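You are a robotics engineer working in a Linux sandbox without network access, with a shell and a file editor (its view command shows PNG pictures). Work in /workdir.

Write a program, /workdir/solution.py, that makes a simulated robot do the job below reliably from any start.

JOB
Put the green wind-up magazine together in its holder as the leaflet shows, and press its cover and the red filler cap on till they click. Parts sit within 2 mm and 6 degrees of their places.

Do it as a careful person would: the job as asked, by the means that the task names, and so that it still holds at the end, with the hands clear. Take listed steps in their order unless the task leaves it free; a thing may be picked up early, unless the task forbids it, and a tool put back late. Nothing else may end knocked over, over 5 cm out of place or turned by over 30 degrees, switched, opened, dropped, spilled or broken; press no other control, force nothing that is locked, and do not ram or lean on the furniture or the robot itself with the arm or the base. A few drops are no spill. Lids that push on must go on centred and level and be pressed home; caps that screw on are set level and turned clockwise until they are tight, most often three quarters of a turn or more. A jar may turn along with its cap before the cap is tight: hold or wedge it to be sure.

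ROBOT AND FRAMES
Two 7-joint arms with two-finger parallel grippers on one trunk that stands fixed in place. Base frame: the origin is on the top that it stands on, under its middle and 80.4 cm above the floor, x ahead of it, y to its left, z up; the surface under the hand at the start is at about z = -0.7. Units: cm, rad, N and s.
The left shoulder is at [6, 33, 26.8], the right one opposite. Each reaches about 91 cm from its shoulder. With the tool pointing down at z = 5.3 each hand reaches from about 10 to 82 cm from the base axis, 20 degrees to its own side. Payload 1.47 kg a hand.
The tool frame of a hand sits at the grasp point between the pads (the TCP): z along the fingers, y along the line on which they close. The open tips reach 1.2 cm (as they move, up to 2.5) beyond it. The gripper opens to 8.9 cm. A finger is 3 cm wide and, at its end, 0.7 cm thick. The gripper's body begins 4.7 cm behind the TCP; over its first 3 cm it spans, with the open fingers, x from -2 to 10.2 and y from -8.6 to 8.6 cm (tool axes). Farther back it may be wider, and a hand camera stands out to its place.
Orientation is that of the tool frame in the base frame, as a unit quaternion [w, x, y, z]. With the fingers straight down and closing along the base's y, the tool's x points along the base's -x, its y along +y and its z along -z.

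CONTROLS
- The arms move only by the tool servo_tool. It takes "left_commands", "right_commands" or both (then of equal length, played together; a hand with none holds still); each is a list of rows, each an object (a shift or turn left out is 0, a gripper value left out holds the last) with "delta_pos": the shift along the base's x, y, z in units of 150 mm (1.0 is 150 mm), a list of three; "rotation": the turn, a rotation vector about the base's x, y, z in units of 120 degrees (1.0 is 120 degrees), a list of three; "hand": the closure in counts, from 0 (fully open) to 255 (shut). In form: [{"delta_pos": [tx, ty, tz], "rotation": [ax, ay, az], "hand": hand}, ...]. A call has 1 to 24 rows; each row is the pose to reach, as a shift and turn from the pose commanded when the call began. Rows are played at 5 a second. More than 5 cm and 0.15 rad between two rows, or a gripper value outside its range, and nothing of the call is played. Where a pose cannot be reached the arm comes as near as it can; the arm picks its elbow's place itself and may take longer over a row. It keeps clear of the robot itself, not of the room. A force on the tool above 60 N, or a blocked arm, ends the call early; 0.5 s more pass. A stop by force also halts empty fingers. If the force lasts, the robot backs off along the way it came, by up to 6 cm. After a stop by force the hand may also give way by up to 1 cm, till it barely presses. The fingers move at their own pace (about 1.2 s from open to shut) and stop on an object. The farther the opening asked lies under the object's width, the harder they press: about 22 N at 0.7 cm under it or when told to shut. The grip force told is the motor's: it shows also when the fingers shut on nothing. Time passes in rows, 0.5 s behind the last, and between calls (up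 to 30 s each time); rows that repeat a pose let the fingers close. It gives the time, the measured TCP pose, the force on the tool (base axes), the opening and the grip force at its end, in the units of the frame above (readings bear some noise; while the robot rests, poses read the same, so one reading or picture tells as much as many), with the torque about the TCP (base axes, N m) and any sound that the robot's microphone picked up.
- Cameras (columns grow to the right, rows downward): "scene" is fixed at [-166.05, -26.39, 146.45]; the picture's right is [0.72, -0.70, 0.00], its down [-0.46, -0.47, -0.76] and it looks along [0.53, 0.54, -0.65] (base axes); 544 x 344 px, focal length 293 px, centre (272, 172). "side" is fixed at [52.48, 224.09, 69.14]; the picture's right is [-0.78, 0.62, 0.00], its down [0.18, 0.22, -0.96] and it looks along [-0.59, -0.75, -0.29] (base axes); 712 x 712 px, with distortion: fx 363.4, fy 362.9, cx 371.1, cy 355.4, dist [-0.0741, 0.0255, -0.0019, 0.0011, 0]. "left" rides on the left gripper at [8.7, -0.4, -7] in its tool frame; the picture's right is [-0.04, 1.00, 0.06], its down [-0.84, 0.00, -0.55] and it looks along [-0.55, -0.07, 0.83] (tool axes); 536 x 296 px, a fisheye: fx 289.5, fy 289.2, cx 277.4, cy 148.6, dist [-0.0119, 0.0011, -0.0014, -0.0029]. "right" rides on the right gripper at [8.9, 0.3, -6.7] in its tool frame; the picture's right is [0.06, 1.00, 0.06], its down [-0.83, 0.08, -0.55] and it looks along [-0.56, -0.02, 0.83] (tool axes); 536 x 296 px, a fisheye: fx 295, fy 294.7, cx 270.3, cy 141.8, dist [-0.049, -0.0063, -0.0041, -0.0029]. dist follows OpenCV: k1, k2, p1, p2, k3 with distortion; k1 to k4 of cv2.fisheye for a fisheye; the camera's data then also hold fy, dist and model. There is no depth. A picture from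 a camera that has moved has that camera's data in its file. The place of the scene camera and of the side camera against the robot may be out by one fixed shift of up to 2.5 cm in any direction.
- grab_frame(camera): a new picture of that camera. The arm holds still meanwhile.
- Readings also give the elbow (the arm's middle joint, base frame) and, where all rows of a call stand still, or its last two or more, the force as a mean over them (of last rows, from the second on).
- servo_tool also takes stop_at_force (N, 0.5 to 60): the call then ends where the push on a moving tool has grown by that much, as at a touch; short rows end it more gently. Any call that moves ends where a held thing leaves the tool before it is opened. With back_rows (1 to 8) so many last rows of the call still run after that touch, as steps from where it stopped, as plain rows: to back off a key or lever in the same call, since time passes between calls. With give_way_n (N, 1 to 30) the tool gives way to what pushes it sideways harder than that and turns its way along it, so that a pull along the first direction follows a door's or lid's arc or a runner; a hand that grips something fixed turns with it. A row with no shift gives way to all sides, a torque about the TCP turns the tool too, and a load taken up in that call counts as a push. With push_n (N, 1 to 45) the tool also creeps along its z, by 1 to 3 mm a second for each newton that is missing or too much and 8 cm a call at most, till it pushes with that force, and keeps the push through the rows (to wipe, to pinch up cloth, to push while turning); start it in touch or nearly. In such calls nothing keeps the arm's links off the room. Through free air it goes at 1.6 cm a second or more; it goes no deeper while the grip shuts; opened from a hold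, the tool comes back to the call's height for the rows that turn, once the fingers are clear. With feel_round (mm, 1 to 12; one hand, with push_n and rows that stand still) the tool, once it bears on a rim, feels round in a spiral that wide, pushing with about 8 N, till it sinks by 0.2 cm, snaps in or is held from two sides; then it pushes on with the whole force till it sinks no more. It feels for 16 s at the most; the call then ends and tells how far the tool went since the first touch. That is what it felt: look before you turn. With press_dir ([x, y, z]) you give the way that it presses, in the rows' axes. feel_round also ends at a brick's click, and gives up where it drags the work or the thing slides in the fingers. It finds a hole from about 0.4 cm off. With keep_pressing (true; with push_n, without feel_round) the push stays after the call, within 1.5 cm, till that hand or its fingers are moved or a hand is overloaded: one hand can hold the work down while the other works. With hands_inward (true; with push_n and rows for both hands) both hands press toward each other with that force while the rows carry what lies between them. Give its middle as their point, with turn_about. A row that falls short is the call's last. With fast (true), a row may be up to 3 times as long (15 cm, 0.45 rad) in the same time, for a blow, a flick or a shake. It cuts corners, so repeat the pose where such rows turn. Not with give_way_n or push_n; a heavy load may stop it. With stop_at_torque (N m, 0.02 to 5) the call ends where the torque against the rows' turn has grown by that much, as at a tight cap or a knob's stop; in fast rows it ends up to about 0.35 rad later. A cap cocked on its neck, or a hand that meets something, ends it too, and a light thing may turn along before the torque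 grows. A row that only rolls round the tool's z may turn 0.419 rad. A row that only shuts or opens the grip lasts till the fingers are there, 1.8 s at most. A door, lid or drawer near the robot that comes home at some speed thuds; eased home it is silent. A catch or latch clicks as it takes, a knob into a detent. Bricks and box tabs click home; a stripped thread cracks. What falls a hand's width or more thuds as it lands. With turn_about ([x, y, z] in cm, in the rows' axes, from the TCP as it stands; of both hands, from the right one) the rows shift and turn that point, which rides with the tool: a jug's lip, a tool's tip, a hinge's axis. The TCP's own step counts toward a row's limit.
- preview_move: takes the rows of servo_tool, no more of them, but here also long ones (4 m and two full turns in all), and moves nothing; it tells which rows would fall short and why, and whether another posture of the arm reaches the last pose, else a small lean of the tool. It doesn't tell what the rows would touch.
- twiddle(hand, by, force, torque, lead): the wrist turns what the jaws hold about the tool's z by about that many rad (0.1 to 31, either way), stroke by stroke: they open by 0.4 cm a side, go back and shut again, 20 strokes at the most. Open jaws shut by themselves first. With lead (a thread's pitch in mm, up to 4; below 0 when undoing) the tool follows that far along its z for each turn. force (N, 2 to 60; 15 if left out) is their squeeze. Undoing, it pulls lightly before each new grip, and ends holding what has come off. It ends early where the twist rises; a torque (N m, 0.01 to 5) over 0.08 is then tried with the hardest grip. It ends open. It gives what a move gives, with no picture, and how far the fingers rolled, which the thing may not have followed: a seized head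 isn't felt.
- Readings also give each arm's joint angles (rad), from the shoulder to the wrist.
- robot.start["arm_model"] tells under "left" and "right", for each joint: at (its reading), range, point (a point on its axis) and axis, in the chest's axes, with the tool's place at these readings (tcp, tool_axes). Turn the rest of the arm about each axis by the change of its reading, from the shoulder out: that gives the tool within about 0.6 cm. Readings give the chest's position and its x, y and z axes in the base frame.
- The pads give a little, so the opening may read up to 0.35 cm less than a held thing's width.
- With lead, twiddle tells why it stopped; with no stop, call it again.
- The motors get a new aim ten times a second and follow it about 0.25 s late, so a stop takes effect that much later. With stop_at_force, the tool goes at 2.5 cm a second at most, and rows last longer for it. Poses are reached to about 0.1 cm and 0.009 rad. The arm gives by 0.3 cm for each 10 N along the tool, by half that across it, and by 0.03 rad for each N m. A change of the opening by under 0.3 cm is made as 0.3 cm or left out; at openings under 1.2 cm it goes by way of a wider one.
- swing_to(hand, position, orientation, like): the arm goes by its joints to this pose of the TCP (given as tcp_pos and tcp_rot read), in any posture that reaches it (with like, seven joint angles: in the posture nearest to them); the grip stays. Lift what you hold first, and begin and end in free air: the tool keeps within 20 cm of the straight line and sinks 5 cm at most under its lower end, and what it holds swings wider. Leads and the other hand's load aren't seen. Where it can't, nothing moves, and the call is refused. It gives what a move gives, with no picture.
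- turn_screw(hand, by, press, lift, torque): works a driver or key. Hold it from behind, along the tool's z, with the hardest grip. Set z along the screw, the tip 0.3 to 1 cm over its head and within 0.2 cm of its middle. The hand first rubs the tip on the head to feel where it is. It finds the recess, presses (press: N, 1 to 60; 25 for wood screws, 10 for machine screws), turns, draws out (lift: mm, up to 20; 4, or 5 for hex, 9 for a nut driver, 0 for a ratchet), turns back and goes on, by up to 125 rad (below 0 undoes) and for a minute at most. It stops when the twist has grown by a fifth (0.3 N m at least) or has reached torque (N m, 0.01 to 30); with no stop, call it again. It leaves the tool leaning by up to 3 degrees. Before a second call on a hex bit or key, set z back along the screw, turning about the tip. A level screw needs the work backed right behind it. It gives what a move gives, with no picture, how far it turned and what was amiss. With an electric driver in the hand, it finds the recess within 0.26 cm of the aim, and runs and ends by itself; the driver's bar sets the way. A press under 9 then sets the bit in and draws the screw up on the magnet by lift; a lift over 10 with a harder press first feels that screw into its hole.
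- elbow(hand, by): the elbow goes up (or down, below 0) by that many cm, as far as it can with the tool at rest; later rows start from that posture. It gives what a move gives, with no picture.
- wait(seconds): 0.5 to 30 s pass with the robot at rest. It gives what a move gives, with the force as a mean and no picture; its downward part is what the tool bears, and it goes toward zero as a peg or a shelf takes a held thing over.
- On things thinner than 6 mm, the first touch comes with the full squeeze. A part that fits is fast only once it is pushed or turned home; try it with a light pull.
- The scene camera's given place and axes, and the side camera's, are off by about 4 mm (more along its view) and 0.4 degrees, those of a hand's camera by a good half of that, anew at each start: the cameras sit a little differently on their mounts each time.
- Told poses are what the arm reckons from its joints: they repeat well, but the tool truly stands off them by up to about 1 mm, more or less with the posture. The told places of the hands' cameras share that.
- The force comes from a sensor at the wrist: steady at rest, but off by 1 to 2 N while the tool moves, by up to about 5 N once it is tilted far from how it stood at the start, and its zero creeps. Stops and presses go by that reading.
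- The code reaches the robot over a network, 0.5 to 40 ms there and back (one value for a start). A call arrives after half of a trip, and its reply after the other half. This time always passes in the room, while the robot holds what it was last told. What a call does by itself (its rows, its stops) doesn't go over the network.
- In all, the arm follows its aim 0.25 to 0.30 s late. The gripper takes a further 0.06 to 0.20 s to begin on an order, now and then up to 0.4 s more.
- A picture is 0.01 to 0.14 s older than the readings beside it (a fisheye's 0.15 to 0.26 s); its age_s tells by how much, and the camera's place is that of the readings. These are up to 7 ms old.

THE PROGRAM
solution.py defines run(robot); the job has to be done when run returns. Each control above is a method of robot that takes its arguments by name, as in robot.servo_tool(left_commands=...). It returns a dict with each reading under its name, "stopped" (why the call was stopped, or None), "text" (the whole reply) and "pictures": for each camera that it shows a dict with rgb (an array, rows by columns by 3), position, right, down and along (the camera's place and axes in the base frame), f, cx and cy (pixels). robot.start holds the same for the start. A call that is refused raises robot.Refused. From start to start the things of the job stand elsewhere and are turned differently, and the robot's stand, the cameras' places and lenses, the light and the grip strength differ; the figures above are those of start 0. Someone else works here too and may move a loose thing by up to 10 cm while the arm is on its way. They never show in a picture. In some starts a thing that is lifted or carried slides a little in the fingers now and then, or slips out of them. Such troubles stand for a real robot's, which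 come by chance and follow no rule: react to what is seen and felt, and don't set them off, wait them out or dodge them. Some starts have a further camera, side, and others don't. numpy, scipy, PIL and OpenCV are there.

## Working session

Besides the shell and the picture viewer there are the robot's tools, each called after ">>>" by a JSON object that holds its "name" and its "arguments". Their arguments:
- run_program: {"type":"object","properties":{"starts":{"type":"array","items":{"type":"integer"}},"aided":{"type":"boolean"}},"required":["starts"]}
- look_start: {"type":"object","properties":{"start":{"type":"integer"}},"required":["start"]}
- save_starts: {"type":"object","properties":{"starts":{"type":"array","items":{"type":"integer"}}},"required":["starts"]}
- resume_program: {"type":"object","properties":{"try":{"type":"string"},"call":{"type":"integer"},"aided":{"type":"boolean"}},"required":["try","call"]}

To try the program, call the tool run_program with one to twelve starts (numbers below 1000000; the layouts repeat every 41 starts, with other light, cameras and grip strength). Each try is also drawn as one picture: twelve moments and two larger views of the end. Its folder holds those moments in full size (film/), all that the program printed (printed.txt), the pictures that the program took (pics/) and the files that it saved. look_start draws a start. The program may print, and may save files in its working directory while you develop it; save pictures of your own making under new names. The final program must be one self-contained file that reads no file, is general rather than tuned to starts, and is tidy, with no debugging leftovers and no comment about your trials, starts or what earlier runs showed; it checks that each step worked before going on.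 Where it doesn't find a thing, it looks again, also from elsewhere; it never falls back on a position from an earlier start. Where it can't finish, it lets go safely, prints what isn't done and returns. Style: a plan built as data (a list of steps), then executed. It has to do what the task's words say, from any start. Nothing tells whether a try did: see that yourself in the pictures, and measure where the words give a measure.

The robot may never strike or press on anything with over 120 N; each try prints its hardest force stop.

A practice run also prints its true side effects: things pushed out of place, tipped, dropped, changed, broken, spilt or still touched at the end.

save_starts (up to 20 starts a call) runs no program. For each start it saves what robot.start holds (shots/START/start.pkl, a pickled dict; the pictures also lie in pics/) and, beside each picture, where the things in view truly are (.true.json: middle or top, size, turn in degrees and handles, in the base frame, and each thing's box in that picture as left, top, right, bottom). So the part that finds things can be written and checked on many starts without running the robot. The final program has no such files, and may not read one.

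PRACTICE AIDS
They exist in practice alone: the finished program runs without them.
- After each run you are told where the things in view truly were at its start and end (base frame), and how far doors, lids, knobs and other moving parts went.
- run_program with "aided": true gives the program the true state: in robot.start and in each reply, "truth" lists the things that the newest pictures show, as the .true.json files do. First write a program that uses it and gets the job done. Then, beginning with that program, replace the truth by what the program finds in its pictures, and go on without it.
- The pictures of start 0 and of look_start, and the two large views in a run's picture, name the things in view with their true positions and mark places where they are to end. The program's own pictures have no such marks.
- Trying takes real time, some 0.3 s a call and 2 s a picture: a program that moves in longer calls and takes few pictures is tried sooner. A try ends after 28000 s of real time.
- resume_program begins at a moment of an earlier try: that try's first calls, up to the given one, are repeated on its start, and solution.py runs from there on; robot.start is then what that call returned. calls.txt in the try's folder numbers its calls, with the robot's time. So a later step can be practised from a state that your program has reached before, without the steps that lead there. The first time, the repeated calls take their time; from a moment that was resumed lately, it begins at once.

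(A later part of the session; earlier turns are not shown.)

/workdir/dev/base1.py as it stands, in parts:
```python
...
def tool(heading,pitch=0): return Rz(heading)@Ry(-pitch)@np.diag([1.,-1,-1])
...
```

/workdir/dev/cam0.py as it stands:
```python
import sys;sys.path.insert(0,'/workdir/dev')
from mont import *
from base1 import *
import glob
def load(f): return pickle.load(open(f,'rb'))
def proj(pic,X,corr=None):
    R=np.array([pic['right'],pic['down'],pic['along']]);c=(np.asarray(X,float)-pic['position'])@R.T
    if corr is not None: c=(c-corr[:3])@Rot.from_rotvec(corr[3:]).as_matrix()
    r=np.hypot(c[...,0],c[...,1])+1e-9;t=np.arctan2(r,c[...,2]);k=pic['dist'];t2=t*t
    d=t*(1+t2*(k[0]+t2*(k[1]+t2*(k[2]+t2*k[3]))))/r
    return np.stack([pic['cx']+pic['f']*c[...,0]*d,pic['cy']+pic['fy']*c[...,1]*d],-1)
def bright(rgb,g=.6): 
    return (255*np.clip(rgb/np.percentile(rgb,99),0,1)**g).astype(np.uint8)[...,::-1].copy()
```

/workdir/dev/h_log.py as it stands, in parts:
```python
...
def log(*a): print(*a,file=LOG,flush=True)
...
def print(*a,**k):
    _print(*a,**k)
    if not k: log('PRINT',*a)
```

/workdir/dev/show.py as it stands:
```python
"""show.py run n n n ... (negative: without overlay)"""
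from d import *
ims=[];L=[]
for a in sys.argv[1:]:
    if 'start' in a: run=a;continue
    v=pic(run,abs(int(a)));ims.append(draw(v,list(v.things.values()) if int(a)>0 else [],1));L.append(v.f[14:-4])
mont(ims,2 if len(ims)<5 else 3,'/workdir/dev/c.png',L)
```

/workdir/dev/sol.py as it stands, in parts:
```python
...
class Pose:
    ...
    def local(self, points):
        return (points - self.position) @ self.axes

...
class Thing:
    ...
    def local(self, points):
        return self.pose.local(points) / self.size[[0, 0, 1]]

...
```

>>> {"name": "run_program", "arguments": {"starts": [47,48,74,78,63,73,52,69,75,65,56,71], "aided": true}}

```text
start 47: the program ran to its end; ended at 966 s after 613 calls; force stops 0; side effects: none; picture: runs/016_start47/film.png
truly, at the start (base frame, cm): winding wheel middle [19.4, 3.3, 0.2], turned 172.0 degrees; spring drum middle [15.9, 18.6, 0.2], turned -19.0 degrees; idler gear middle [36.7, 25.1, 0.2], turned -136.0 degrees; feed gear middle [13.7, -0.1, 0.2], turned -107.0 degrees; orange feed tube middle [33.1, 34.6, 0.2], turned 28.0 degrees; ballast weight middle [47.5, -11.2, 0.2], turned -139.0 degrees; green magazine cover middle [45.0, 4.6, 0.1], turned 166.0 degrees; red filler cap middle [14.6, 28.6, 0.1], turned 61.0 degrees; magazine leaflet middle [65.4, 4.7, 12.7], turned -93.0 degrees; green magazine shell middle [30.2, 7.4, 1.3], turned -93.0 degrees; yellow pellet bottle middle [63.2, 43.0, 6.3], turned 37.0 degrees; pen pot middle [30.8, -24.7, 4.3], turned 40.0 degrees; wooden roof middle [23.6, 51.8, 1.3], turned -9.0 degrees; target rail middle [23.8, 67.7, 0.0], turned -7.0 degrees; gallery leaflet middle [56.1, 84.7, 12.7], turned -78.0 degrees
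truly, at the end (base frame, cm): winding wheel middle [30.6, 15.3, 1.5], turned 166.0 degrees; feed gear middle [30.1, 6.0, 1.5], turned 36.0 degrees; orange feed tube middle [31.7, 1.0, 1.5], turned -93.0 degrees; ballast weight middle [28.9, 1.6, 1.5], turned -93.0 degrees; green magazine cover middle [30.2, 7.5, 2.2], turned -93.0 degrees; red filler cap middle [29.6, 1.9, 3.5], turned -34.0 degrees
Trying to seat the ballast weight: the ballast weight is not where it was seen.
Trying to press the cover till it clicks: the green magazine cover did not click.
The magazine is assembled.

start 48: the program did not end by itself; ended at 304 s after 171 calls; force stops 0; side effects: none; picture: runs/016_start48/film.png
truly, at the start (base frame, cm): winding wheel middle [42.3, 45.3, 0.6], turned -80.0 degrees; spring drum middle [7.5, 59.8, 0.6], turned -143.0 degrees; idler gear middle [16.4, 34.5, 0.6], turned -109.0 degrees; feed gear middle [37.2, 53.7, 0.6], turned 70.0 degrees; orange feed tube middle [30.1, 23.8, 0.6], turned 62.0 degrees; ballast weight middle [16.8, 13.3, 0.6], turned 65.0 degrees; green magazine cover middle [27.1, 70.1, 0.5], turned -19.0 degrees; red filler cap middle [21.3, 24.0, 0.5], turned 15.0 degrees; yellow pellet bottle middle [39.9, 14.5, 6.8], turned 25.0 degrees; brass thumb nut middle [28.0, -4.8, 5.2], turned -88.0 degrees; black crank middle [28.8, -13.2, 5.9], turned -88.0 degrees; grey loader cover middle [28.7, -12.0, 3.9], turned -88.0 degrees; blue loader body middle [28.8, -12.6, 3.4], turned -88.0 degrees; wooden roof middle [6.9, 86.4, 1.7], turned 7.0 degrees; brass thumb nut middle [28.6, -19.1, 5.2], turned -88.0 degrees; loader leaflet middle [64.2, -10.6, 14.4], turned -88.0 degrees
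truly, at the end (base frame, cm): winding wheel middle [26.4, 50.3, 1.9], turned 73.0 degrees; spring drum middle [26.5, 46.4, 1.9], turned 159.0 degrees; idler gear middle [16.4, 34.5, 0.6], turned -109.0 degrees; feed gear middle [37.2, 53.7, 0.6], turned 70.0 degrees; orange feed tube middle [30.1, 23.8, 0.6], turned 62.0 degrees; ballast weight middle [16.8, 13.3, 0.6], turned 65.0 degrees; green magazine cover middle [27.1, 70.1, 0.5], turned -19.0 degrees; red filler cap middle [21.3, 24.0, 0.5], turned 15.0 degrees; green magazine shell middle [26.7, 42.6, 1.7], turned -88.0 degrees; yellow pellet bottle middle [39.9, 14.5, 6.8], turned 25.0 degrees
Trying to seat the idler gear: no hand has room to take the idler gear.
Trying to seat the idler gear: no hand has room to take the idler gear.
Trying to seat the idler gear: no hand has room to take the idler gear.
Trying to seat the idler gear: no hand has room to take the idler gear.
Trying to seat the idler gear: no hand has room to take the idler gear.

start 74: the program ran to its end; ended at 940 s after 611 calls; force stops 0; side effects: none; picture: runs/016_start74/film.png
truly, at the start (base frame, cm): winding wheel middle [31.0, 1.3, 0.6], turned 170.0 degrees; spring drum middle [28.5, 31.9, 0.6], turned 63.0 degrees; idler gear middle [35.0, 24.1, 0.6], turned -145.0 degrees; feed gear middle [32.2, -14.7, 0.6], turned -128.0 degrees; orange feed tube middle [32.0, 15.1, 0.6], turned 165.0 degrees; green magazine cover middle [40.6, 10.7, 0.5], turned 99.0 degrees; red filler cap middle [11.6, 5.1, 0.5], turned -172.0 degrees; pen pot middle [51.3, 50.9, 4.9], turned 9.0 degrees; magazine leaflet middle [58.8, 10.2, 14.9], turned -90.0 degrees; green magazine shell middle [22.6, 10.0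, 1.6], turned -90.0 degrees
truly, at the end (base frame, cm): winding wheel middle [22.5, 17.1, 1.8], turned -176.0 degrees; spring drum middle [22.5, 13.4, 1.8], turned -115.0 degrees; idler gear middle [21.4, 10.7, 1.8], turned -148.0 degrees; feed gear middle [22.6, 8.6, 1.8], turned -98.0 degrees; orange feed tube middle [24.3, 3.7, 1.8], turned -90.0 degrees; ballast weight middle [21.7, 4.5, 1.8], turned 91.0 degrees; green magazine cover middle [22.5, 10.0, 2.6], turned -90.0 degrees; red filler cap middle [11.6, 5.1, 0.5], turned -172.0 degrees
Trying to press the cover till it clicks: the green magazine cover did not click.
Trying to press the cover till it clicks: the green magazine cover did not click.
Trying to press the cover till it clicks: the green magazine cover did not click.
Not done: press the cover till it clicks; set the filler cap in; press the filler cap till it clicks.

start 78: the program ran to its end; ended at 796 s after 503 calls; force stops 0; side effects: none; picture: runs/016_start78/film.png
truly, at the start (base frame, cm): winding wheel middle [21.2, -6.1, 0.3], turned -107.0 degrees; spring drum middle [7.1, 16.7, 0.3], turned 43.0 degrees; idler gear middle [31.7, 26.3, 0.3], turned -176.0 degrees; feed gear middle [5.9, 24.9, 0.3], turned -94.0 degrees; orange feed tube middle [10.9, 10.7, 0.3], turned 26.0 degrees; ballast weight middle [20.8, 32.3, 0.3], turned -150.0 degrees; green magazine cover middle [32.3, -9.6, 0.2], turned -95.0 degrees; red filler cap middle [34.3, 5.6, 0.2], turned -176.0 degrees; magazine leaflet middle [56.6, 11.4, 14.3], turned -85.0 degrees; pen pot middle [41.9, 50.6, 4.5], turned 160.0 degrees; yellow pellet bottle middle [58.8, 50.4, 6.5], turned -138.0 degrees; green magazine shell middle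 [21.5, 8.1, 1.3], turned -85.0 degrees; loader leaflet middle [61.6, -42.6, 14.3], turned -85.0 degrees; brass thumb nut middle [25.4, -39.1, 4.6], turned -85.0 degrees
truly, at the end (base frame, cm): winding wheel middle [20.8, 15.4, 1.5], turned -101.0 degrees; spring drum middle [21.1, 11.7, 1.5], turned -37.0 degrees; idler gear middle [20.2, 8.8, 1.5], turned -172.0 degrees; feed gear middle [21.6, 6.8, 1.5], turned -24.0 degrees; orange feed tube middle [23.8, 2.2, 1.5], turned -85.0 degrees; ballast weight middle [21.1, 2.5, 1.5], turned 95.0 degrees; green magazine cover middle [21.5, 8.2, 2.1], turned -85.0 degrees; red filler cap middle [21.7, 2.9, 3.4], turned -171.0 degrees
The magazine is assembled.

start 63: the program ran to its end; ended at 769 s after 472 calls; force stops 0; side effects: none; picture: runs/016_start63/film.png
truly, at the start (base frame, cm): winding wheel middle [12.8, 25.6, 0.4], turned -62.0 degrees; spring drum middle [15.9, 2.7, 0.4], turned 38.0 degrees; idler gear middle [28.0, -11.9, 0.4], turned -138.0 degrees; feed gear middle [28.5, -19.3, 0.4], turned -95.0 degrees; orange feed tube middle [30.6, 27.8, 0.4], turned -40.0 degrees; ballast weight middle [45.9, 7.5, 0.4], turned -61.0 degrees; green magazine cover middle [36.4, 7.9, 0.3], turned -96.0 degrees; red filler cap middle [17.4, -8.4, 0.3], turned -174.0 degrees; magazine leaflet middle [64.5, 1.8, 12.7], turned -87.0 degrees; green magazine shell middle [27.0, 3.0, 1.4], turned -86.0 degrees; wooden roof middle [13.5, 47.9, 1.5], turned 6.0 degrees; target rail middle [15.1, 64.0, 0.2], turned 16.0 degrees
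truly, at the end (base frame, cm): winding wheel middle [26.5, 10.3, 1.6], turned 63.0 degrees; spring drum middle [26.8, 6.6, 1.6], turned 56.0 degrees; idler gear middle [25.8, 3.8, 1.6], turned -133.0 degrees; feed gear middle [27.1, 1.7, 1.6], turned -61.0 degrees; orange feed tube middle [29.2, -2.9, 1.6], turned -87.0 degrees; ballast weight middle [26.5, -2.6, 1.6], turned 94.0 degrees; green magazine cover middle [27.0, 3.0, 2.2], turned -86.0 degrees; red filler cap middle [27.1, -2.3, 3.5], turned 175.0 degrees
Trying to seat the spring drum: the spring drum is not where it was seen.
Trying to seat the winding wheel: the winding wheel is not in the fingers.
The magazine is assembled.

start 73: the program did not end by itself; ended at 240 s after 148 calls; force stops 0; side effects: none; picture: runs/016_start73/film.png
truly, at the start (base frame, cm): winding wheel middle [7.8, 22.3, 0.6], turned 3.0 degrees; spring drum middle [41.5, 26.1, 0.6], turned 117.0 degrees; idler gear middle [20.4, -8.0, 0.6], turned -39.0 degrees; feed gear middle [17.1, 9.7, 0.6], turned 43.0 degrees; orange feed tube middle [35.8, -22.0, 0.6], turned -7.0 degrees; ballast weight middle [40.6, -9.6, 0.6], turned 62.0 degrees; green magazine cover middle [45.5, 7.1, 0.5], turned -101.0 degrees; red filler cap middle [13.7, 18.2, 0.5], turned 123.0 degrees; magazine leaflet middle [65.0, 5.2, 14.1], turned -88.0 degrees; yellow pellet bottle middle [25.9, 25.8, 7.0], turned 60.0 degrees; green magazine shell middle [28.6, 3.4, 1.7], turned -89.0 degrees; pen pot middle [51.0, 44.8, 5.0], turned 52.0 degrees; brass thumb nut middle [28.8, -45.3, 5.0], turned -89.0 degrees
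truly, at the end (base frame, cm): winding wheel middle [7.8, 22.3, 0.6], turned 3.0 degrees; spring drum middle [28.6, 7.1, 1.9], turned 118.0 degrees; idler gear middle [20.4, -8.0, 0.6], turned -39.0 degrees; feed gear middle [17.1, 9.7, 0.6], turned 43.0 degrees; orange feed tube middle [35.8, -22.0, 0.6], turned -7.0 degrees; ballast weight middle [40.6, -9.6, 0.6], turned 62.0 degrees; green magazine cover middle [45.5, 7.1, 0.5], turned -101.0 degrees; red filler cap middle [13.7, 18.2, 0.5], turned 123.0 degrees; yellow pellet bottle middle [24.2, 27.8, 7.0], turned 61.0 degrees; green magazine shell middle [28.6, 3.5, 1.7], turned -89.0 degrees; wooden roof middle [12.9, 47.9, 1.8], turned -1.0 degrees; pen pot middle [51.0, 44.8, 5.0], turned 52.0 degrees; magazine leaflet middle [65.0, 5.2, 14.1], turned -88.0 degrees
Trying to seat the winding wheel: the winding wheel is not where it was seen.
Trying to seat the winding wheel: the winding wheel is not where it was seen.

start 52: the program ran to its end; ended at 859 s after 593 calls; force stops 1, the hardest at 60 N; side effects: none; picture: runs/016_start52/film.png
truly, at the start (base frame, cm): winding wheel middle [34.0, 9.0, 0.4], turned -54.0 degrees; spring drum middle [47.7, 40.5, 0.4], turned -32.0 degrees; idler gear middle [18.5, 24.7, 0.4], turned 152.0 degrees; feed gear middle [16.9, 31.8, 0.4], turned -173.0 degrees; orange feed tube middle [40.6, 59.1, 0.4], turned 24.0 degrees; ballast weight middle [22.8, 44.1, 0.4], turned -96.0 degrees; green magazine cover middle [40.0, 35.5, 0.3], turned -94.0 degrees; red filler cap middle [30.5, 21.3, 0.3], turned 134.0 degrees; green magazine shell middle [31.5, 33.9, 1.3], turned -95.0 degrees; magazine leaflet middle [62.2, 31.5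, 11.0], turned -96.0 degrees; yellow pellet bottle middle [57.5, 67.4, 5.9], turned -102.0 degrees; brass thumb nut middle [27.2, -11.8, 4.5], turned -95.0 degrees; black crank middle [27.0, -19.0, 5.1], turned -95.0 degrees; grey loader cover middle [27.1, -17.9, 3.3], turned -95.0 degrees; wooden roof middle [27.0, 72.6, 1.5], turned 27.0 degrees; blue loader body middle [27.0, -18.4, 2.9], turned -95.0 degrees
truly, at the end (base frame, cm): winding wheel middle [32.2, 40.4, 1.5], turned 8.0 degrees; spring drum middle [31.9, 37.0, 1.5], turned -78.0 degrees; idler gear middle [30.6, 34.6, 1.5], turned -13.0 degrees; feed gear middle [20.4, 20.8, 0.4], turned 93.0 degrees; orange feed tube middle [40.6, 59.1, 0.4], turned 24.0 degrees; ballast weight middle [22.8, 44.1, 0.4], turned -96.0 degrees; green magazine cover middle [40.0, 35.5, 0.3], turned -94.0 degrees; red filler cap middle [30.5, 21.3, 0.3], turned 134.0 degrees
Trying to seat the idler gear: the idler gear is not in the fingers.
Trying to seat the feed gear: the right hand found no way to the holder.
Trying to seat the feed gear: the right hand found no way to the holder.
Trying to seat the feed gear: the right hand found no way to the holder.
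Trying to seat the feed gear: the right hand found no way to the holder.
Trying to seat the feed gear: the right hand found no way to the holder.
Trying to seat the feed gear: the right hand found no way to the holder.
Trying to seat the feed gear: the right hand found no way to the holder.
Trying to seat the feed gear: the right hand found no way to the holder.
Trying to seat the feed gear: the right hand found no way to the holder.
Trying to seat the feed gear: the right hand found no way to the holder.
Not done: seat the feed gear; seat the orange feed tube; seat the ballast weight; lay the cover on; press the cover till it clicks; set the filler cap in; press the filler cap till it clicks.

start 69: the program did not end by itself; ended at 67 s after 49 calls; force stops 0; side effects: none; picture: runs/016_start69/film.png
truly, at the start (base frame, cm): winding wheel middle [15.7, 1.5, 0.5], turned 128.0 degrees; spring drum middle [20.7, 42.5, 0.5], turned -9.0 degrees; idler gear middle [12.1, 22.1, 0.5], turned -18.0 degrees; feed gear middle [31.9, 11.6, 0.5], turned 56.0 degrees; orange feed tube middle [26.2, -7.8, 0.5], turned -14.0 degrees; ballast weight middle [25.1, 36.3, 0.5], turned 89.0 degrees; green magazine cover middle [41.2, 7.1, 0.4], turned -90.0 degrees; red filler cap middle [19.9, 23.1, 0.3], turned 139.0 degrees; magazine leaflet middle [54.9, 13.8, 12.3], turned -87.0 degrees; green magazine shell middle [23.6, 9.7, 1.4], turned -86.0 degrees; brass thumb nut middle [26.1, -36.1, 4.6], turned -86.0 degrees
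truly, at the end (base frame, cm): winding wheel middle [15.7, 1.5, 0.5], turned 128.0 degrees; spring drum middle [20.7, 42.5, 0.5], turned -9.0 degrees; idler gear middle [12.1, 22.1, 0.5], turned -18.0 degrees; feed gear middle [31.9, 11.6, 0.5], turned 56.0 degrees; orange feed tube middle [26.2, -7.8, 0.5], turned -14.0 degrees; ballast weight middle [25.1, 36.3, 0.5], turned 89.0 degrees; green magazine cover middle [41.2, 7.1, 0.4], turned -90.0 degrees; red filler cap middle [19.9, 23.1, 0.3], turned 139.0 degrees; wooden roof middle [10.2, 50.9, 1.5], turned 15.0 degrees; target rail middle [10.4, 63.6, 0.3], turned 17.0 degrees

start 75: the program ran to its end; ended at 958 s after 608 calls; force stops 0; side effects: none; picture: runs/016_start75/film.png
truly, at the start (base frame, cm): winding wheel middle [32.7, -12.3, 0.2], turned -96.0 degrees; spring drum middle [25.4, 30.0, 0.2], turned -33.0 degrees; idler gear middle [17.0, 44.0, 0.2], turned -28.0 degrees; feed gear middle [6.2, 11.2, 0.2], turned -83.0 degrees; orange feed tube middle [9.1, 19.3, 0.2], turned 76.0 degrees; ballast weight middle [37.0, 44.8, 0.2], turned -13.0 degrees; green magazine cover middle [39.0, -2.7, 0.1], turned 145.0 degrees; red filler cap middle [12.1, 5.1, 0.1], turned -89.0 degrees; yellow pellet bottle middle [38.4, 59.0, 6.4], turned -176.0 degrees; magazine leaflet middle [58.9, 14.3, 13.9], turned -83.0 degrees; green magazine shell middle [22.5, 12.8, 1.4], turned -84.0 degrees
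truly, at the end (base frame, cm): winding wheel middle [21.7, 20.0, 1.6], turned -60.0 degrees; spring drum middle [22.2, 16.3, 1.6], turned 72.0 degrees; idler gear middle [21.3, 13.4, 1.6], turned 135.0 degrees; feed gear middle [22.7, 11.4, 1.6], turned -120.0 degrees; orange feed tube middle [8.0, 15.6, 0.2], turned 77.0 degrees; green magazine cover middle [39.0, -2.7, 0.1], turned 145.0 degrees; red filler cap middle [12.1, 5.1, 0.1], turned -89.0 degrees
Trying to seat the spring drum: the spring drum is not where it was seen.
Trying to seat the orange feed tube: the fingers did not close on the orange feed tube.
Trying to seat the orange feed tube: the fingers did not close on the orange feed tube.
Trying to seat the orange feed tube: the fingers did not close on the orange feed tube.
Trying to seat the orange feed tube: the fingers did not close on the orange feed tube.
Trying to seat the orange feed tube: the fingers did not close on the orange feed tube.
Trying to seat the orange feed tube: the fingers did not close on the orange feed tube.
Trying to seat the orange feed tube: the fingers did not close on the orange feed tube.
Trying to seat the orange feed tube: the fingers did not close on the orange feed tube.
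Trying to seat the orange feed tube: the fingers did not close on the orange feed tube.
Trying to seat the orange feed tube: the fingers did not close on the orange feed tube.
Not done: seat the orange feed tube; seat the ballast weight; lay the cover on; press the cover till it clicks; set the filler cap in; press the filler cap till it clicks.

start 65: the program ran to its end; ended at 1017 s after 622 calls; force stops 0; side effects: none; picture: runs/016_start65/film.png
truly, at the start (base frame, cm): winding wheel middle [33.7, 2.7, 0.3], turned -102.0 degrees; spring drum middle [16.9, 19.8, 0.3], turned -84.0 degrees; idler gear middle [26.2, 13.5, 0.3], turned 155.0 degrees; feed gear middle [33.0, 16.4, 0.3], turned -150.0 degrees; orange feed tube middle [32.9, -8.8, 0.3], turned 63.0 degrees; ballast weight middle [21.4, 33.4, 0.3], turned -7.0 degrees; green magazine cover middle [23.4, -16.2, 0.2], turned -88.0 degrees; magazine leaflet middle [48.3, 10.4, 12.4], turned -88.0 degrees; loader leaflet middle [57.4, -42.7, 12.4], turned -85.0 degrees; brass thumb nut middle [24.4, -39.7, 4.7], turned -85.0 degrees; green magazine shell middle [20.4, 7.9, 1.3], turned -85.0 degrees; black crank middle [25.5, -46.8, 5.3], turned -85.0 degrees; yellow pellet bottle middle [48.8, 45.9, 6.0], turned -133.0 degrees; grey loader cover middle [25.4, -45.7, 3.4], turned -85.0 degrees; blue loader body middle [25.4, -46.3, 3.0], turned -85.0 degrees; brass thumb nut middle [25.5, -51.8, 4.7], turned -85.0 degrees
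truly, at the end (base frame, cm): winding wheel middle [19.7, 14.4, 1.5], turned 54.0 degrees; spring drum middle [20.1, 11.1, 1.5], turned 144.0 degrees; feed gear middle [20.5, 6.6, 1.5], turned 35.0 degrees; orange feed tube middle [22.5, 2.6, 1.5], turned -84.0 degrees; ballast weight middle [20.0, 2.8, 1.5], turned -84.0 degrees; green magazine cover middle [20.4, 7.9, 2.1], turned -85.0 degrees; red filler cap middle [20.6, 3.1, 3.4], turned -52.0 degrees
Trying to seat the spring drum: there is no way to the spring drum.
Trying to seat the ballast weight: there is no way to the ballast weight.
Trying to seat the ballast weight: there is no way to the ballast weight.
Trying to seat the ballast weight: there is no way to the ballast weight.
Trying to seat the ballast weight: there is no way to the ballast weight.
Trying to seat the ballast weight: there is no way to the ballast weight.
Trying to seat the ballast weight: there is no way to the ballast weight.
Trying to seat the ballast weight: there is no way to the ballast weight.
Trying to seat the ballast weight: the fingers met something over the ballast weight.
Trying to seat the ballast weight: the fingers met something over the ballast weight.
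The magazine is assembled.

start 56: the program did not end by itself; ended at 456 s after 306 calls; force stops 0; side effects: none; picture: runs/016_start56/film.png
truly, at the start (base frame, cm): winding wheel middle [33.1, 9.3, 0.0], turned -99.0 degrees; spring drum middle [34.1, 17.2, 0.0], turned 11.0 degrees; idler gear middle [10.6, -3.8, 0.0], turned -6.0 degrees; feed gear middle [30.6, 31.2, 0.0], turned -94.0 degrees; orange feed tube middle [4.4, 8.9, 0.0], turned -124.0 degrees; ballast weight middle [16.2, -5.1, 0.0], turned 116.0 degrees; green magazine cover middle [35.9, -5.5, -0.2], turned 63.0 degrees; red filler cap middle [22.2, -22.1, -0.2], turned -30.0 degrees; magazine leaflet middle [55.7, 8.2, 12.0], turned -95.0 degrees; pen pot middle [35.2, -33.7, 4.2], turned -60.0 degrees; yellow pellet bottle middle [20.0, 43.5, 6.2], turned -86.0 degrees; green magazine shell middle [20.5, 8.5, 0.9], turned -95.0 degrees; loader leaflet middle [51.3, -52.5, 12.0], turned -95.0 degrees
truly, at the end (base frame, cm): winding wheel middle [21.2, 16.2, 1.2], turned -90.0 degrees; spring drum middle [20.8, 12.3, 1.2], turned 20.0 degrees; idler gear middle [10.6, -3.8, 0.0], turned -6.0 degrees; feed gear middle [30.6, 31.2, 0.0], turned -94.0 degrees; orange feed tube middle [4.4, 8.9, 0.0], turned -124.0 degrees; ballast weight middle [16.2, -5.1, 0.0], turned 116.0 degrees; green magazine cover middle [35.9, -5.5, -0.2], turned 63.0 degrees; red filler cap middle [22.2, -22.1, -0.2], turned -30.0 degrees; yellow pellet bottle middle [20.0, 43.5, 6.2], turned -86.0 degrees; magazine leaflet middle [55.7, 8.2, 12.0], turned -95.0 degrees; wooden roof middle [15.2, 55.3, 1.3], turned 17.0 degrees
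Trying to seat the winding wheel: the winding wheel does not sit in its place.
Trying to seat the winding wheel: the winding wheel is not near where it was.
Trying to seat the winding wheel: the winding wheel is not near where it was.
Trying to seat the winding wheel: the winding wheel was not found.

start 71: the program ran to its end; ended at 674 s after 396 calls; force stops 0; side effects: none; picture: runs/016_start71/film.png
truly, at the start (base frame, cm): winding wheel middle [24.0, 27.2, 0.7], turned 114.0 degrees; spring drum middle [35.4, 3.0, 0.7], turned 82.0 degrees; idler gear middle [8.6, 5.8, 0.7], turned 149.0 degrees; feed gear middle [27.0, 6.8, 0.7], turned 172.0 degrees; orange feed tube middle [5.1, 18.4, 0.7], turned -19.0 degrees; ballast weight middle [27.6, 38.4, 0.7], turned 160.0 degrees; green magazine cover middle [12.3, -18.9, 0.5], turned -154.0 degrees; red filler cap middle [34.3, -7.6, 0.5], turned -175.0 degrees; magazine leaflet middle [56.4, -2.5, 12.5], turned -93.0 degrees; green magazine shell middle [19.4, 5.0, 1.8], turned -88.0 degrees
truly, at the end (base frame, cm): winding wheel middle [19.2, 12.0, 2.0], turned 116.0 degrees; spring drum middle [19.3, 8.4, 2.0], turned 99.0 degrees; idler gear middle [18.3, 5.7, 2.0], turned -19.0 degrees; feed gear middle [19.4, 3.7, 2.0], turned 174.0 degrees; orange feed tube middle [6.6, 3.6, 0.7], turned -33.0 degrees; ballast weight middle [27.6, 38.4, 0.7], turned 160.0 degrees; green magazine cover middle [12.3, -18.9, 0.5], turned -154.0 degrees; red filler cap middle [34.3, -7.6, 0.5], turned -175.0 degrees
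Trying to seat the idler gear: the idler gear is not in the fingers.
Trying to seat the orange feed tube: the orange feed tube is not where it was seen.
Trying to seat the orange feed tube: there is no way to the orange feed tube.
Trying to seat the orange feed tube: there is no way to the orange feed tube.
Trying to seat the orange feed tube: no hand has room to take the orange feed tube.
Trying to seat the orange feed tube: no hand has room to take the orange feed tube.
Trying to seat the orange feed tube: no hand has room to take the orange feed tube.
Trying to seat the orange feed tube: no hand has room to take the orange feed tube.
Trying to seat the orange feed tube: no hand has room to take the orange feed tube.
Trying to seat the orange feed tube: no hand has room to take the orange feed tube.
Trying to seat the orange feed tube: no hand has room to take the orange feed tube.
Not done: seat the orange feed tube; seat the ballast weight; lay the cover on; press the cover till it clicks; set the filler cap in; press the filler cap till it clicks.
```

```bash
cd /workdir
python dev/rep.py 016 | cut -c1-220; free -m; cat /sys/fs/cgroup/memory.max /sys/fs/cgroup/memory.events 2>/dev/null; for s in 48 73 69 56; do tail -n2 runs/016_start$s/log.txt | cut -c1-120; tail -n1 runs/016_start$s/calls.txt | cut -c1-100; done; dmesg 2>/dev/null | tail -3
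```

```text
47(L6) calls 611 t 966.1 cpu 97 relays 3 ref 2 | wheel 0.11,-0.13,0.04 idler 0.03,0.18,0.04 tube -0.16,-0.06,-0.00 yaw 0 ballast is not where it was seen. on+0.84 on+0.88 on+1.01 on+0.91 on 0.18,-0.13,0.06 yaw -0 TILT 1 
48(L7) ? relays 0 ref 2 | no hand has room to take idler .x5
52(L11) calls 589 t 859.0 cpu 139 relays 3 ref 4 | wheel+1.60 SLIP idler is not in fingers. right hand found no way to holder.x10 Not done: seat feed ; seat tub
56(L15) ? relays 0 ref 0 | wheel does not sit in its place. wheel is not near where it was.x2 wheel was not found.
63(L22) calls 472 t 769.0 cpu 75 relays 2 ref 0 | drum is not where it was seen. SLIP wheel is not in fingers. The magazine is assembled.
65(L24) calls 610 t 1016.9 cpu 162 relays 11 ref 12 | re is no way to drum. wheel -0.12,0.14,0.04 tube -0.23,0.06,0.05 yaw -0 re is no way to ballast .x7 fingers met something over ballast .x2 on+0.32 on+0.46 on+0.38 The
69(L28) ? relays 0 ref 1 | 
71(L30) calls 392 t 674.2 cpu 122 relays 4 ref 4 | SLIP idler is not in fingers. tube is not where it was seen. re is no way to tube.x2 no hand has room to take tube.x7 Not done: seat tube; seat ballast 
73(L32) ? relays 0 ref 0 | wheel is not where it was seen.x2
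74(L33) calls 611 t 939.8 cpu 79 relays 3 ref 0 | slide0.30 on+0.22 on -0.02,0.12,-0.01 yaw 1 TILT 1 cover did not click.x3 clicks+0.90 clicks+0.96 clicks+1.02 clicks+0.27 clicks+0.21x2 clicks+0.84 clicks+0.24 Not done: 
75(L34) calls 606 t 958.2 cpu 120 relays 13 ref 2 | drum is not where it was seen. fingers did not close on tube.x10 Not done: seat tube; seat ballast 
78(L37) calls 499 t 795.8 cpu 86 relays 4 ref 4 | on+0.45 on+0.46 on+0.47 The magazine is assembled.
               total        used        free      shared  buff/cache   available
Mem:            3983         358        3198          13         651        3625
Swap:              0           0           0
  #169 pic 034_idler
find_part idler gear [0.58] true 0.00,-0.07,-0.09 (0.2s)
169 303.5 s grab_frame
  #148 pic 028_wheel
find_part winding wheel [0.13] true -20.14,-4.12,-0.16 (0.2s)
148 239.7 s grab_frame
find_part spring drum [0.56 0.38 0.29] true 0.32,-0.13,-0.06 (0.8s)
find_part ballast weight [0.43 0.32 0.27] true 0.07,-0.16,-0.06 yaw -1 (1.9s)
48 66.7 s grab_frame
find_part feed gear [0.58 0.32 0.26] true 0.02,0.08,-0.06 (0.4s)
find_part ballast weight [0.62 0.27 0.16] true 0.12,0.13,-0.06 yaw -2 (1.2s)
306 456.2 s grab_frame
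```

```bash
cd /workdir; cat > dev/sec <<'E'
#!/bin/bash
# sec RUN from to : compact log section
awk "/$2/,/$3/" /workdir/runs/$1/log.txt | sed -E "s/\{'stopped.*force on the tool.*/FORCE/; s/\{'(left|right) hand (out of reach|would fall)[^(]*\(row [0-9]+: (.{0,45}).*/SHORT \3/; s/\{'stop_at_force': [0-9.]*\}//; s/ \([0-9.]*s\)$//; s/green magazine |orange feed |red filler |spring |winding | weight| gear//g; s/, /,/g; s/ +/ /g; s/ t[0-9]+\.[0-9] / /; s/Trying to [^:]*: //; s/swing_to it found.*//" | cut -c1-130
E
chmod +x dev/sec; dev/sec 016_start74 'lay the cover' 'did not click' | grep -v 'swing\|merit\|find_part' | tail -n +9; dev/sec 016_start74 'seat the orange' 'lay the cover' | grep 'seat off\|RESULT'; dev/sec 016_start74 'did not click' 'END' | grep 'inhand\|lower insert\|seat off\|PRINT\|measure_grip' | cut -c1-70 | tr '\n' ';'
```

```text
support pick cover 0.71 true -0.01,0.00,-0.15 yaw -0
 #369 servo r [40.62,10.71,5.26] F [0.4,0.3,0.5] w 7.08 0.1 
 #371 pic 067_cover
support pick cover 0.57 true -0.03,0.01,-0.14 yaw -0
 #372 servo r [40.57,10.67,4.25] F [0.4,0.5,0.5] w 7.08 0.0 
 #373 servo r [40.62,10.7,2.27] F [0.5,0.5,1.2] w 7.08 0.0 
lower pick 0.02 xy [-0.006 0.011]
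 #374 servo r [40.62,10.69,2.27] F [0.4,0.4,1.3] w 5.76 22.9 
 #376 pic 068_cover
measure_grip [-0.008 0.024 0.021] w 0.04
 #377 servo r [40.65,10.69,6.22] F [0.4,0.4,0.2] w 5.76 22.1 
 #381 pic 069_cover
 inhand true 0.02,0.03,0.18 yaw -0
sight_holder [-0.05 -0.026 -0.001 0.002]
 #382 servo r [22.62,9.98,6.24] F [0.4,0.7,0.2] w 5.76 22.0 
 #383 servo r [22.61,9.99,4.46] F [0.4,0.5,1.3] w 5.76 22.7 FORCE
lower insert 0.22 xy [-0.001 0.019]
 #384 servo r [22.6,9.98,4.46] F [0.3,0.7,0.5] w 6.29 0.1 
 #385 servo r [22.59,9.98,6.19] F [0.5,0.5,0.4] w 6.29 0.0 
 #386 servo r [22.6,9.99,7.85] F [0.3,0.5,0.5] w 6.29 0.1 
 #387 servo r [22.64,9.99,7.83] F [0.3,0.4,0.8] w 0.0 18.5 
 #388 servo r [22.61,9.98,5.8] F [0.4,0.5,1.4] w 0.0 17.2 FORCE
lower touch 0.10 xy [ 0.025 -0.003]
 #389 servo r [22.58,9.94,11.79] F [0.2,0.5,0.5] w 8.88 0.1 
 #391 pic 070_cover
sight_holder [ 0.041 -0.014 0. -0.002]
measure seat off [0.125 0.069 0.342] yaw 0.004
support check_seated cover 0.47 true 0.01,0.15,-0.32 yaw 0 TILT 1
RESULT true -0.02,0.12,-0.01 yaw 1 TILT 1
===== press the cover till it clicks #391
 #393 servo r [22.54,9.94,7.74] F [0.4,0.6,0.8] w 8.88 0.1 
 #394 servo r [22.57,9.98,7.72] F [0.4,0.6,0.6] w 0.0 18.2 
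 #395 servo r [22.6,10.04,5.81] F [0.2,0.5,1.5] w 0.0 17.0 FORCE
lower touch 0.31 xy [0.015 0.057]
 #396 servo r [22.64,10.16,5.63] F [-8.3,-18.0,45.3] w 0.0 17.1 {'push_n': 45} 
 #397 servo r [22.54,9.94,5.78] F [0.2,1.5,3.3] w 0.0 16.9 
 #398 servo r [22.54,9.93,5.79] F [0.3,0.7,1.8] w 0.0 17.7 FORCE
lower touch 0.29 xy [-0.045 -0.053]
 #399 servo r [22.61,10.13,5.63] F [-5.8,-14.4,43.6] w 0.0 17.2 {'push_n': 45} 
 #400 servo r [22.56,9.88,5.79] F [0.4,2.4,3.9] w 0.0 16.9 
 #401 servo r [22.49,9.78,5.81] F [0.5,0.5,2.1] w 0.0 17.1 FORCE
lower touch 0.31 xy [-0.095 -0.203]
 #402 servo r [22.57,10.03,5.63] F [-5.8,-14.0,44.1] w 0.0 17.4 {'push_n': 45} 
 #403 servo r [22.53,9.78,5.8] F [0.2,1.6,3.7] w 0.0 17.0 
 #404 servo r [22.5,9.76,5.82] F [0.8,1.1,1.8] w 0.0 17.5 FORCE
lower touch 0.32 xy [-0.085 -0.223]
 #405 servo r [22.5,9.66,9.07] F [0.4,0.5,0.6] w 0.0 18.2 
PRINT the cover did not click.
measure seat off [ 0.09 -0.019 0.017] yaw -0.000
RESULT true 0.12,0.05,-0.05 yaw -0
measure seat off [-0.029 -0.001 0.01 ] yaw 0.010
RESULT true -0.05,-0.01,-0.05 yaw -0
PRINT the cover did not click.;measure_grip [-0.009 0.03 0.047] w 0.04;measure_grip [-0.009 0.003 0.036] w 0.04; inhand true -0.04,0.00,0.14 yaw 1;lower insert 0.90 xy [0.014 0.048]; inhand true 0.01,0.02,0.17 yaw 0;lower insert 0.96 xy [ 0.003 -0.032];lower insert 1.02 xy [-0.026 -0.013];lower insert 0.27 xy [ 0.054 -0.011];lower insert 0.21 xy [-0.036 0.038];measure seat off [ 0.073 -0.049 0.354] yaw -0.001;PRINT the cover did not click.;measure_grip [0.016 0.022 0.035] w 0.04;measure_grip [0.031 0.021 0.072] w 0.04; inhand true -0.05,0.03,0.11 yaw -0;lower insert 0.84 xy [-0.017 0.021]; inhand true -0.05,0.01,0.15 yaw -0;lower insert 0.24 xy [ 0.012 -0.019];lower insert 0.21 xy [-0.027 -0.01 ];measure seat off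 [0.079 0.036 0.361] yaw -0.002;PRINT the cover did not click.;PRINT Not done: press the cover till it clicks; set the filler cap in;;
```

```bash
cd /workdir; dev/sec 016_start74 'seat the orange' 'RESULT' | grep -v 'swing\|merit\|find_part\| pic ' | tail -n 16; for r in runs/016_*; do echo ${r#*start} $(grep -A1 'lower touch' $r/log.txt | grep '^calibrate' | sed 's/  */ /g; s/\[ /[/' | awk '{print $9,$10,$12}') '|' $(grep 'support pick' $r/log.txt | awk '{for(i=1;i<=NF;i++) if($i=="true") print $(i+1)}' | cut -d, -f3 | sort -n | awk '{a[NR]=$1} END{print a[int(NR/2)+1]}') '| tube' $(dev/sec ${r#runs/} 'seat the orange' 'RESULT' | grep 'seat off\|RESULT' | sed 's/measure seat off//; s/RESULT//'); done
```

```text
sight_holder [-0.048 0.016 0.002 -0.002]
 #276 servo r [24.39,4.39,7.4] F [0.1,0.4,0.2] w 1.2 23.0 
 #277 servo r [24.39,4.46,4.32] F [0.1,0.0,0.7] w 1.2 22.8 FORCE
lower insert -0.25 xy [0.029 0.001]
 #278 servo r [24.37,4.59,4.31] F [0.2,0.1,0.4] w 1.2 22.8 
 #279 servo r [24.36,4.59,4.31] F [0.3,0.1,0.1] w 1.68 0.0 
 #280 servo r [24.37,4.57,7.38] F [0.0,0.3,0.2] w 1.68 0.0 
 #281 servo r [24.39,4.06,7.3] F [0.1,0.3,0.0] w 1.68 0.0 
 #282 servo r [24.31,4.12,7.29] F [0.2,0.1,0.2] w 0.0 19.0 
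 #283 servo r [24.36,4.14,5.09] F [0.1,-0.3,0.7] w 0.0 17.3 FORCE
lower touch 0.00 xy [0.013 0.018]
 #284 servo r [24.35,4.08,11.12] F [0.1,0.1,0.2] w 8.88 0.0 
sight_holder [ 0.028 -0.005 -0. -0. ]
measure seat off [ 0.09 -0.019 0.017] yaw -0.000
support check_seated tube 0.76 true 0.05,-0.03,-0.06 yaw -0
RESULT true 0.12,0.05,-0.05 yaw -0
47 | -0.02 | tube [-0.15 -0.01 0.035] yaw 0.009 true -0.16,-0.06,-0.00 yaw 0
48 | -0.08 | tube
52 | -0.16 | tube
56 | -0.05 | tube
63 | -0.13 | tube [-0.151 -0.019 0.019] yaw 0.002 true -0.02,-0.07,-0.08 yaw -0
65 | 0.02 | tube [-0.141 -0.003 0.056] yaw -0.005 true -0.23,0.06,0.05 yaw -0
69 | | tube
71 | 0.02 | tube
73 | -0.16 | tube
74 | -0.13 | tube [ 0.09 -0.019 0.017] yaw -0.000 true 0.12,0.05,-0.05 yaw -0
75 | -0.13 | tube
78 | 0.11 | tube [-0.138 -0.007 0.014] yaw -0.005 true 0.01,0.05,0.08 yaw -0
```

```bash
cd /workdir && for s in 47 78 65 63; do echo "-- $s"; dev/sec 016_start$s 'lay the cover' 'filler cap in' | grep 'inhand\|lower insert\|seat off\|PRINT\|measure_grip\|sight_h\|best_move\|RESULT' | cut -c1-70 | sed 's/lower insert/ins/; s/measure_//; s/sight_holder/sh/' | tr '\n' ';'; echo; done; grep -h inhand -B1 runs/016_start47/log.txt | grep cover
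```

```text
-- 47
best_move cover left seat=True room 2.9 pitch 0.00;grip [0.003 0.026 0.032] w 0.00; inhand true 0.28,-0.02,0.09 yaw 0;sh [ 0.009 -0.02 -0.001 0.003];ins 0.84 xy [0.081 0.041]; inhand true 0.30,0.01,0.10 yaw 0 TILT 1;ins 0.88 xy [-0.074 -0.039];ins 1.01 xy [0.031 0.015];ins 0.91 xy [ 0.031 -0.063];ins 0.06 xy [-0.034 -0.019];sh [-0.03 -0.005 0. -0.003];measure seat off [ 0.17 -0.04 0.286] yaw 0.001;RESULT true 0.18,-0.13,0.06 yaw -0 TILT 1;PRINT the cover did not click.;best_move cover left seat=False room 4.8 pitch 0.00;grip [0.016 0.019 0.046] w 0.00;best_move cover left seat=True room 2.8 pitch 0.00;grip [-0.021 0.042 0.062] w 0.00; inhand true -0.07,0.04,0.10 yaw 0;sh [ 0.009 0.048 -0.001 0.005];ins 0.38 xy [ 0.018 -0.041]; inhand true -0.02,0.05,0.07 yaw -0;ins 0.44 xy [-0.017 -0.021];ins 0.39 xy [ 0.018 -0.027];ins 0.01 xy [0.028 0.035];sh [-0.006 -0.062 -0. -0.004];measure seat off [-0.026 -0.087 0.189] yaw -0.000;RESULT true -0.05,-0.14,-0.04 yaw -0;
-- 78
best_move cover right seat=True room 2.8 pitch 0.00;grip [ 0.019 0.026 -0.023] w 0.05; inhand true 0.02,-0.08,-0.01 yaw -0;sh [ 0.069 0.034 -0. 0.004];ins 0.45 xy [0.015 0.016]; inhand true -0.01,-0.12,-0.01 yaw 0;ins 0.46 xy [ 0.046 -0.004];ins 0.47 xy [-0.024 -0.011];ins 0.18 xy [-0.025 0.044];sh [-0.076 0.009 0.002 -0.005];measure seat off [-0.019 -0.013 0.169] yaw -0.002;RESULT true -0.01,-0.05,0.25 yaw -0;RESULT true 0.09,-0.06,0.05 yaw -0;
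-- 65
best_move cover left seat=True room 2.8 pitch 0.00;grip [0.001 0.007 0.043] w 0.04; inhand true -0.07,-0.07,-0.04 yaw -0;sh [-0.068 0.066 -0.002 -0.001];ins 0.32 xy [ 0.048 -0.138]; inhand true -0.01,0.02,0.00 yaw 0;ins 0.46 xy [0.008 0.092];ins 0.38 xy [-0.032 -0.036];ins 0.14 xy [ 0.038 -0.02 ];sh [ 0.059 -0.004 -0.001 0.001];measure seat off [ 0.114 -0.044 0.222] yaw -0.001;RESULT true 0.05,-0.01,0.17 yaw -1;RESULT true -0.05,0.00,-0.03 yaw -1;
-- 63
best_move cover right seat=True room 2.8 pitch 0.00;grip [ 0.001 0.007 -0.001] w 0.06; inhand true 0.02,-0.03,0.22 yaw 1;sh [-0.033 -0.017 -0.001 -0.002];ins -0.00 xy [0.005 0.022];sh [ 0.023 0.04 -0. 0.001];measure seat off [0.053 0.007 0.225] yaw -0.006;RESULT true 0.07,-0.03,0.13 yaw -0;RESULT true -0.03,-0.02,-0.07 yaw 1;
  #398 pic 073_cover
  #403 pic 074_cover
  #506 pic 090_cover
  #511 pic 091_cover
```

```bash
cd /workdir
cat > dev/t21.py <<'E'
"""collect (grip picture, in-hand picture) pairs with the true slide"""
from d import *
def pairs(runs):
    for run in runs:
        prev=None
        for f in sorted(glob.glob(run+'/*.pkl')):
            d=load(f)
            if d.get('grip'):
                n=d['grip'][0]
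                if prev and n in d['T'] and n in prev[1]['T']:
                    def rel(d):
                        h=d['hand'];P=Pose(np.array(d['read'][h+'_tcp_pos']),q2R(d['read'][h+'_tcp_rot']));return P.local(np.array(d['T'][n]['centre']))
                    yield prev[0],f,n,rel(d)-rel(prev[1]),d['T'][n]['tilt']
            else: prev=(f,d)
if __name__=='__main__':
    P=list(pairs(sorted(glob.glob('/workdir/runs/01[2-9]_*')+glob.glob('/workdir/runs/02*'))));pickle.dump(P,open('pairs.p','wb'));print(len(P))
    for a,b,n,s,t in P:
        if np.linalg.norm(s)>.16 or t>1: print(b[14:-4],s,t)
E
cd dev && python t21.py
```

```text
133
012_start5/082_cover [ 0.17 -0.02  0.4 ] 0
013_start27/087_cover [-0.15  0.02  0.24] 0
016_start47/065_weight [-0.05 -0.15 -0.06] 0
016_start52/047_idler [ 0.03 -0.03 -0.33] 0
016_start65/026_drum [-0.14 -0.14 -0.03] 0
016_start65/032_wheel [-0.16 -0.16 -0.  ] 0
016_start65/051_tube [ 0.27  0.18 -0.07] 1
```

```bash
cd /workdir && dev/sec 016_start47 'lay the cover' 'inhand' | grep 'support\|find_part\|inhand' | cut -c1-80; dev/sec 016_start74 'seat the orange' 'allow_for' | grep 'support pick\|inhand\|measure_grip\|allow\| pic ' | tail -7; dev/sec 016_start52 '046_idler' 'PRINT' | cut -c1-100| head -14; cd dev; python show.py 016_start47 71 72 73 016_start74 50 51 016_start52 47
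```

```text
find_part cover [0.31 0.27] true -13.61,-4.55,-0.06 yaw 77
find_part cover [0.4 0.3] true -0.01,0.25,-0.06 yaw -0
support merit cover 0.56 true -0.05,-0.06,-0.05 yaw 0
support merit cover 0.76 true -0.04,-0.06,-0.03 yaw 0
support merit cover 0.47 true -0.05,-0.06,-0.05 yaw -180
support merit cover 0.69 true -0.04,-0.06,-0.03 yaw -180
support pick cover 0.57 true -0.12,-0.11,-0.04 yaw 0
support pick cover 0.53 true -0.41,-0.06,-0.02 yaw 0
 inhand true 0.28,-0.02,0.09 yaw 0
 #265 pic 049_tube
support pick tube 0.58 true -0.28,0.08,-0.12 yaw -0
 #270 pic 050_tube
measure_grip [-0.002 0.016 -0.018] w 0.01
 #275 pic 051_tube
 inhand true 0.28,-0.03,0.13 yaw 1
allow_for_slide 0.30
 #245 pic 046_idler
measure_grip [ 0.014 -0.004 -0.051] w -0.02
 #246 servo l [20.27,13.29,6.92] F [0.3,-0.1,0.3] w 1.28 21.2 {'stops so far': '1,the hardest at 60 
 #247 swing l [29.72,23.57,6.9] F [0.3,0.1,0.1] w 1.28 20.9 {'stops so far': '1,the hardest at 60 N'
 #248 swing l [32.26,37.83,6.9] F [0.0,-0.1,0.2] w 1.28 20.9 {'stops so far': '1,the hardest at 60 N
 #249 wait r [37.46,-23.15,56.04] F [-0.6,0.1,0.1] w 8.87 0.0 {'stops so far': '1,the hardest at 60 
 #250 pic 047_idler
 inhand true -0.03,-0.00,-0.19
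sight_holder [-0.023 0. 0. 0.008]
 #251 servo l [30.29,34.28,6.88] F [0.2,-0.1,0.2] w 1.28 20.8 {'stops so far': '1,the hardest at 60 
 #252 servo l [30.37,34.25,4.18] F [0.3,-0.1,0.9] w 1.28 20.4 FORCE
lower insert 0.03 xy [0.049 0.01 ]
 #253 servo l [30.33,34.26,4.19] F [-1.7,0.4,1.1] w 1.8 0.1 {'stops so far': '1,the hardest at 60 N'
 #254 servo l [30.34,34.27,6.88] F [0.3,0.0,0.1] w 1.8 0.0 {'stops so far': '1,the hardest at 60 N'}
```

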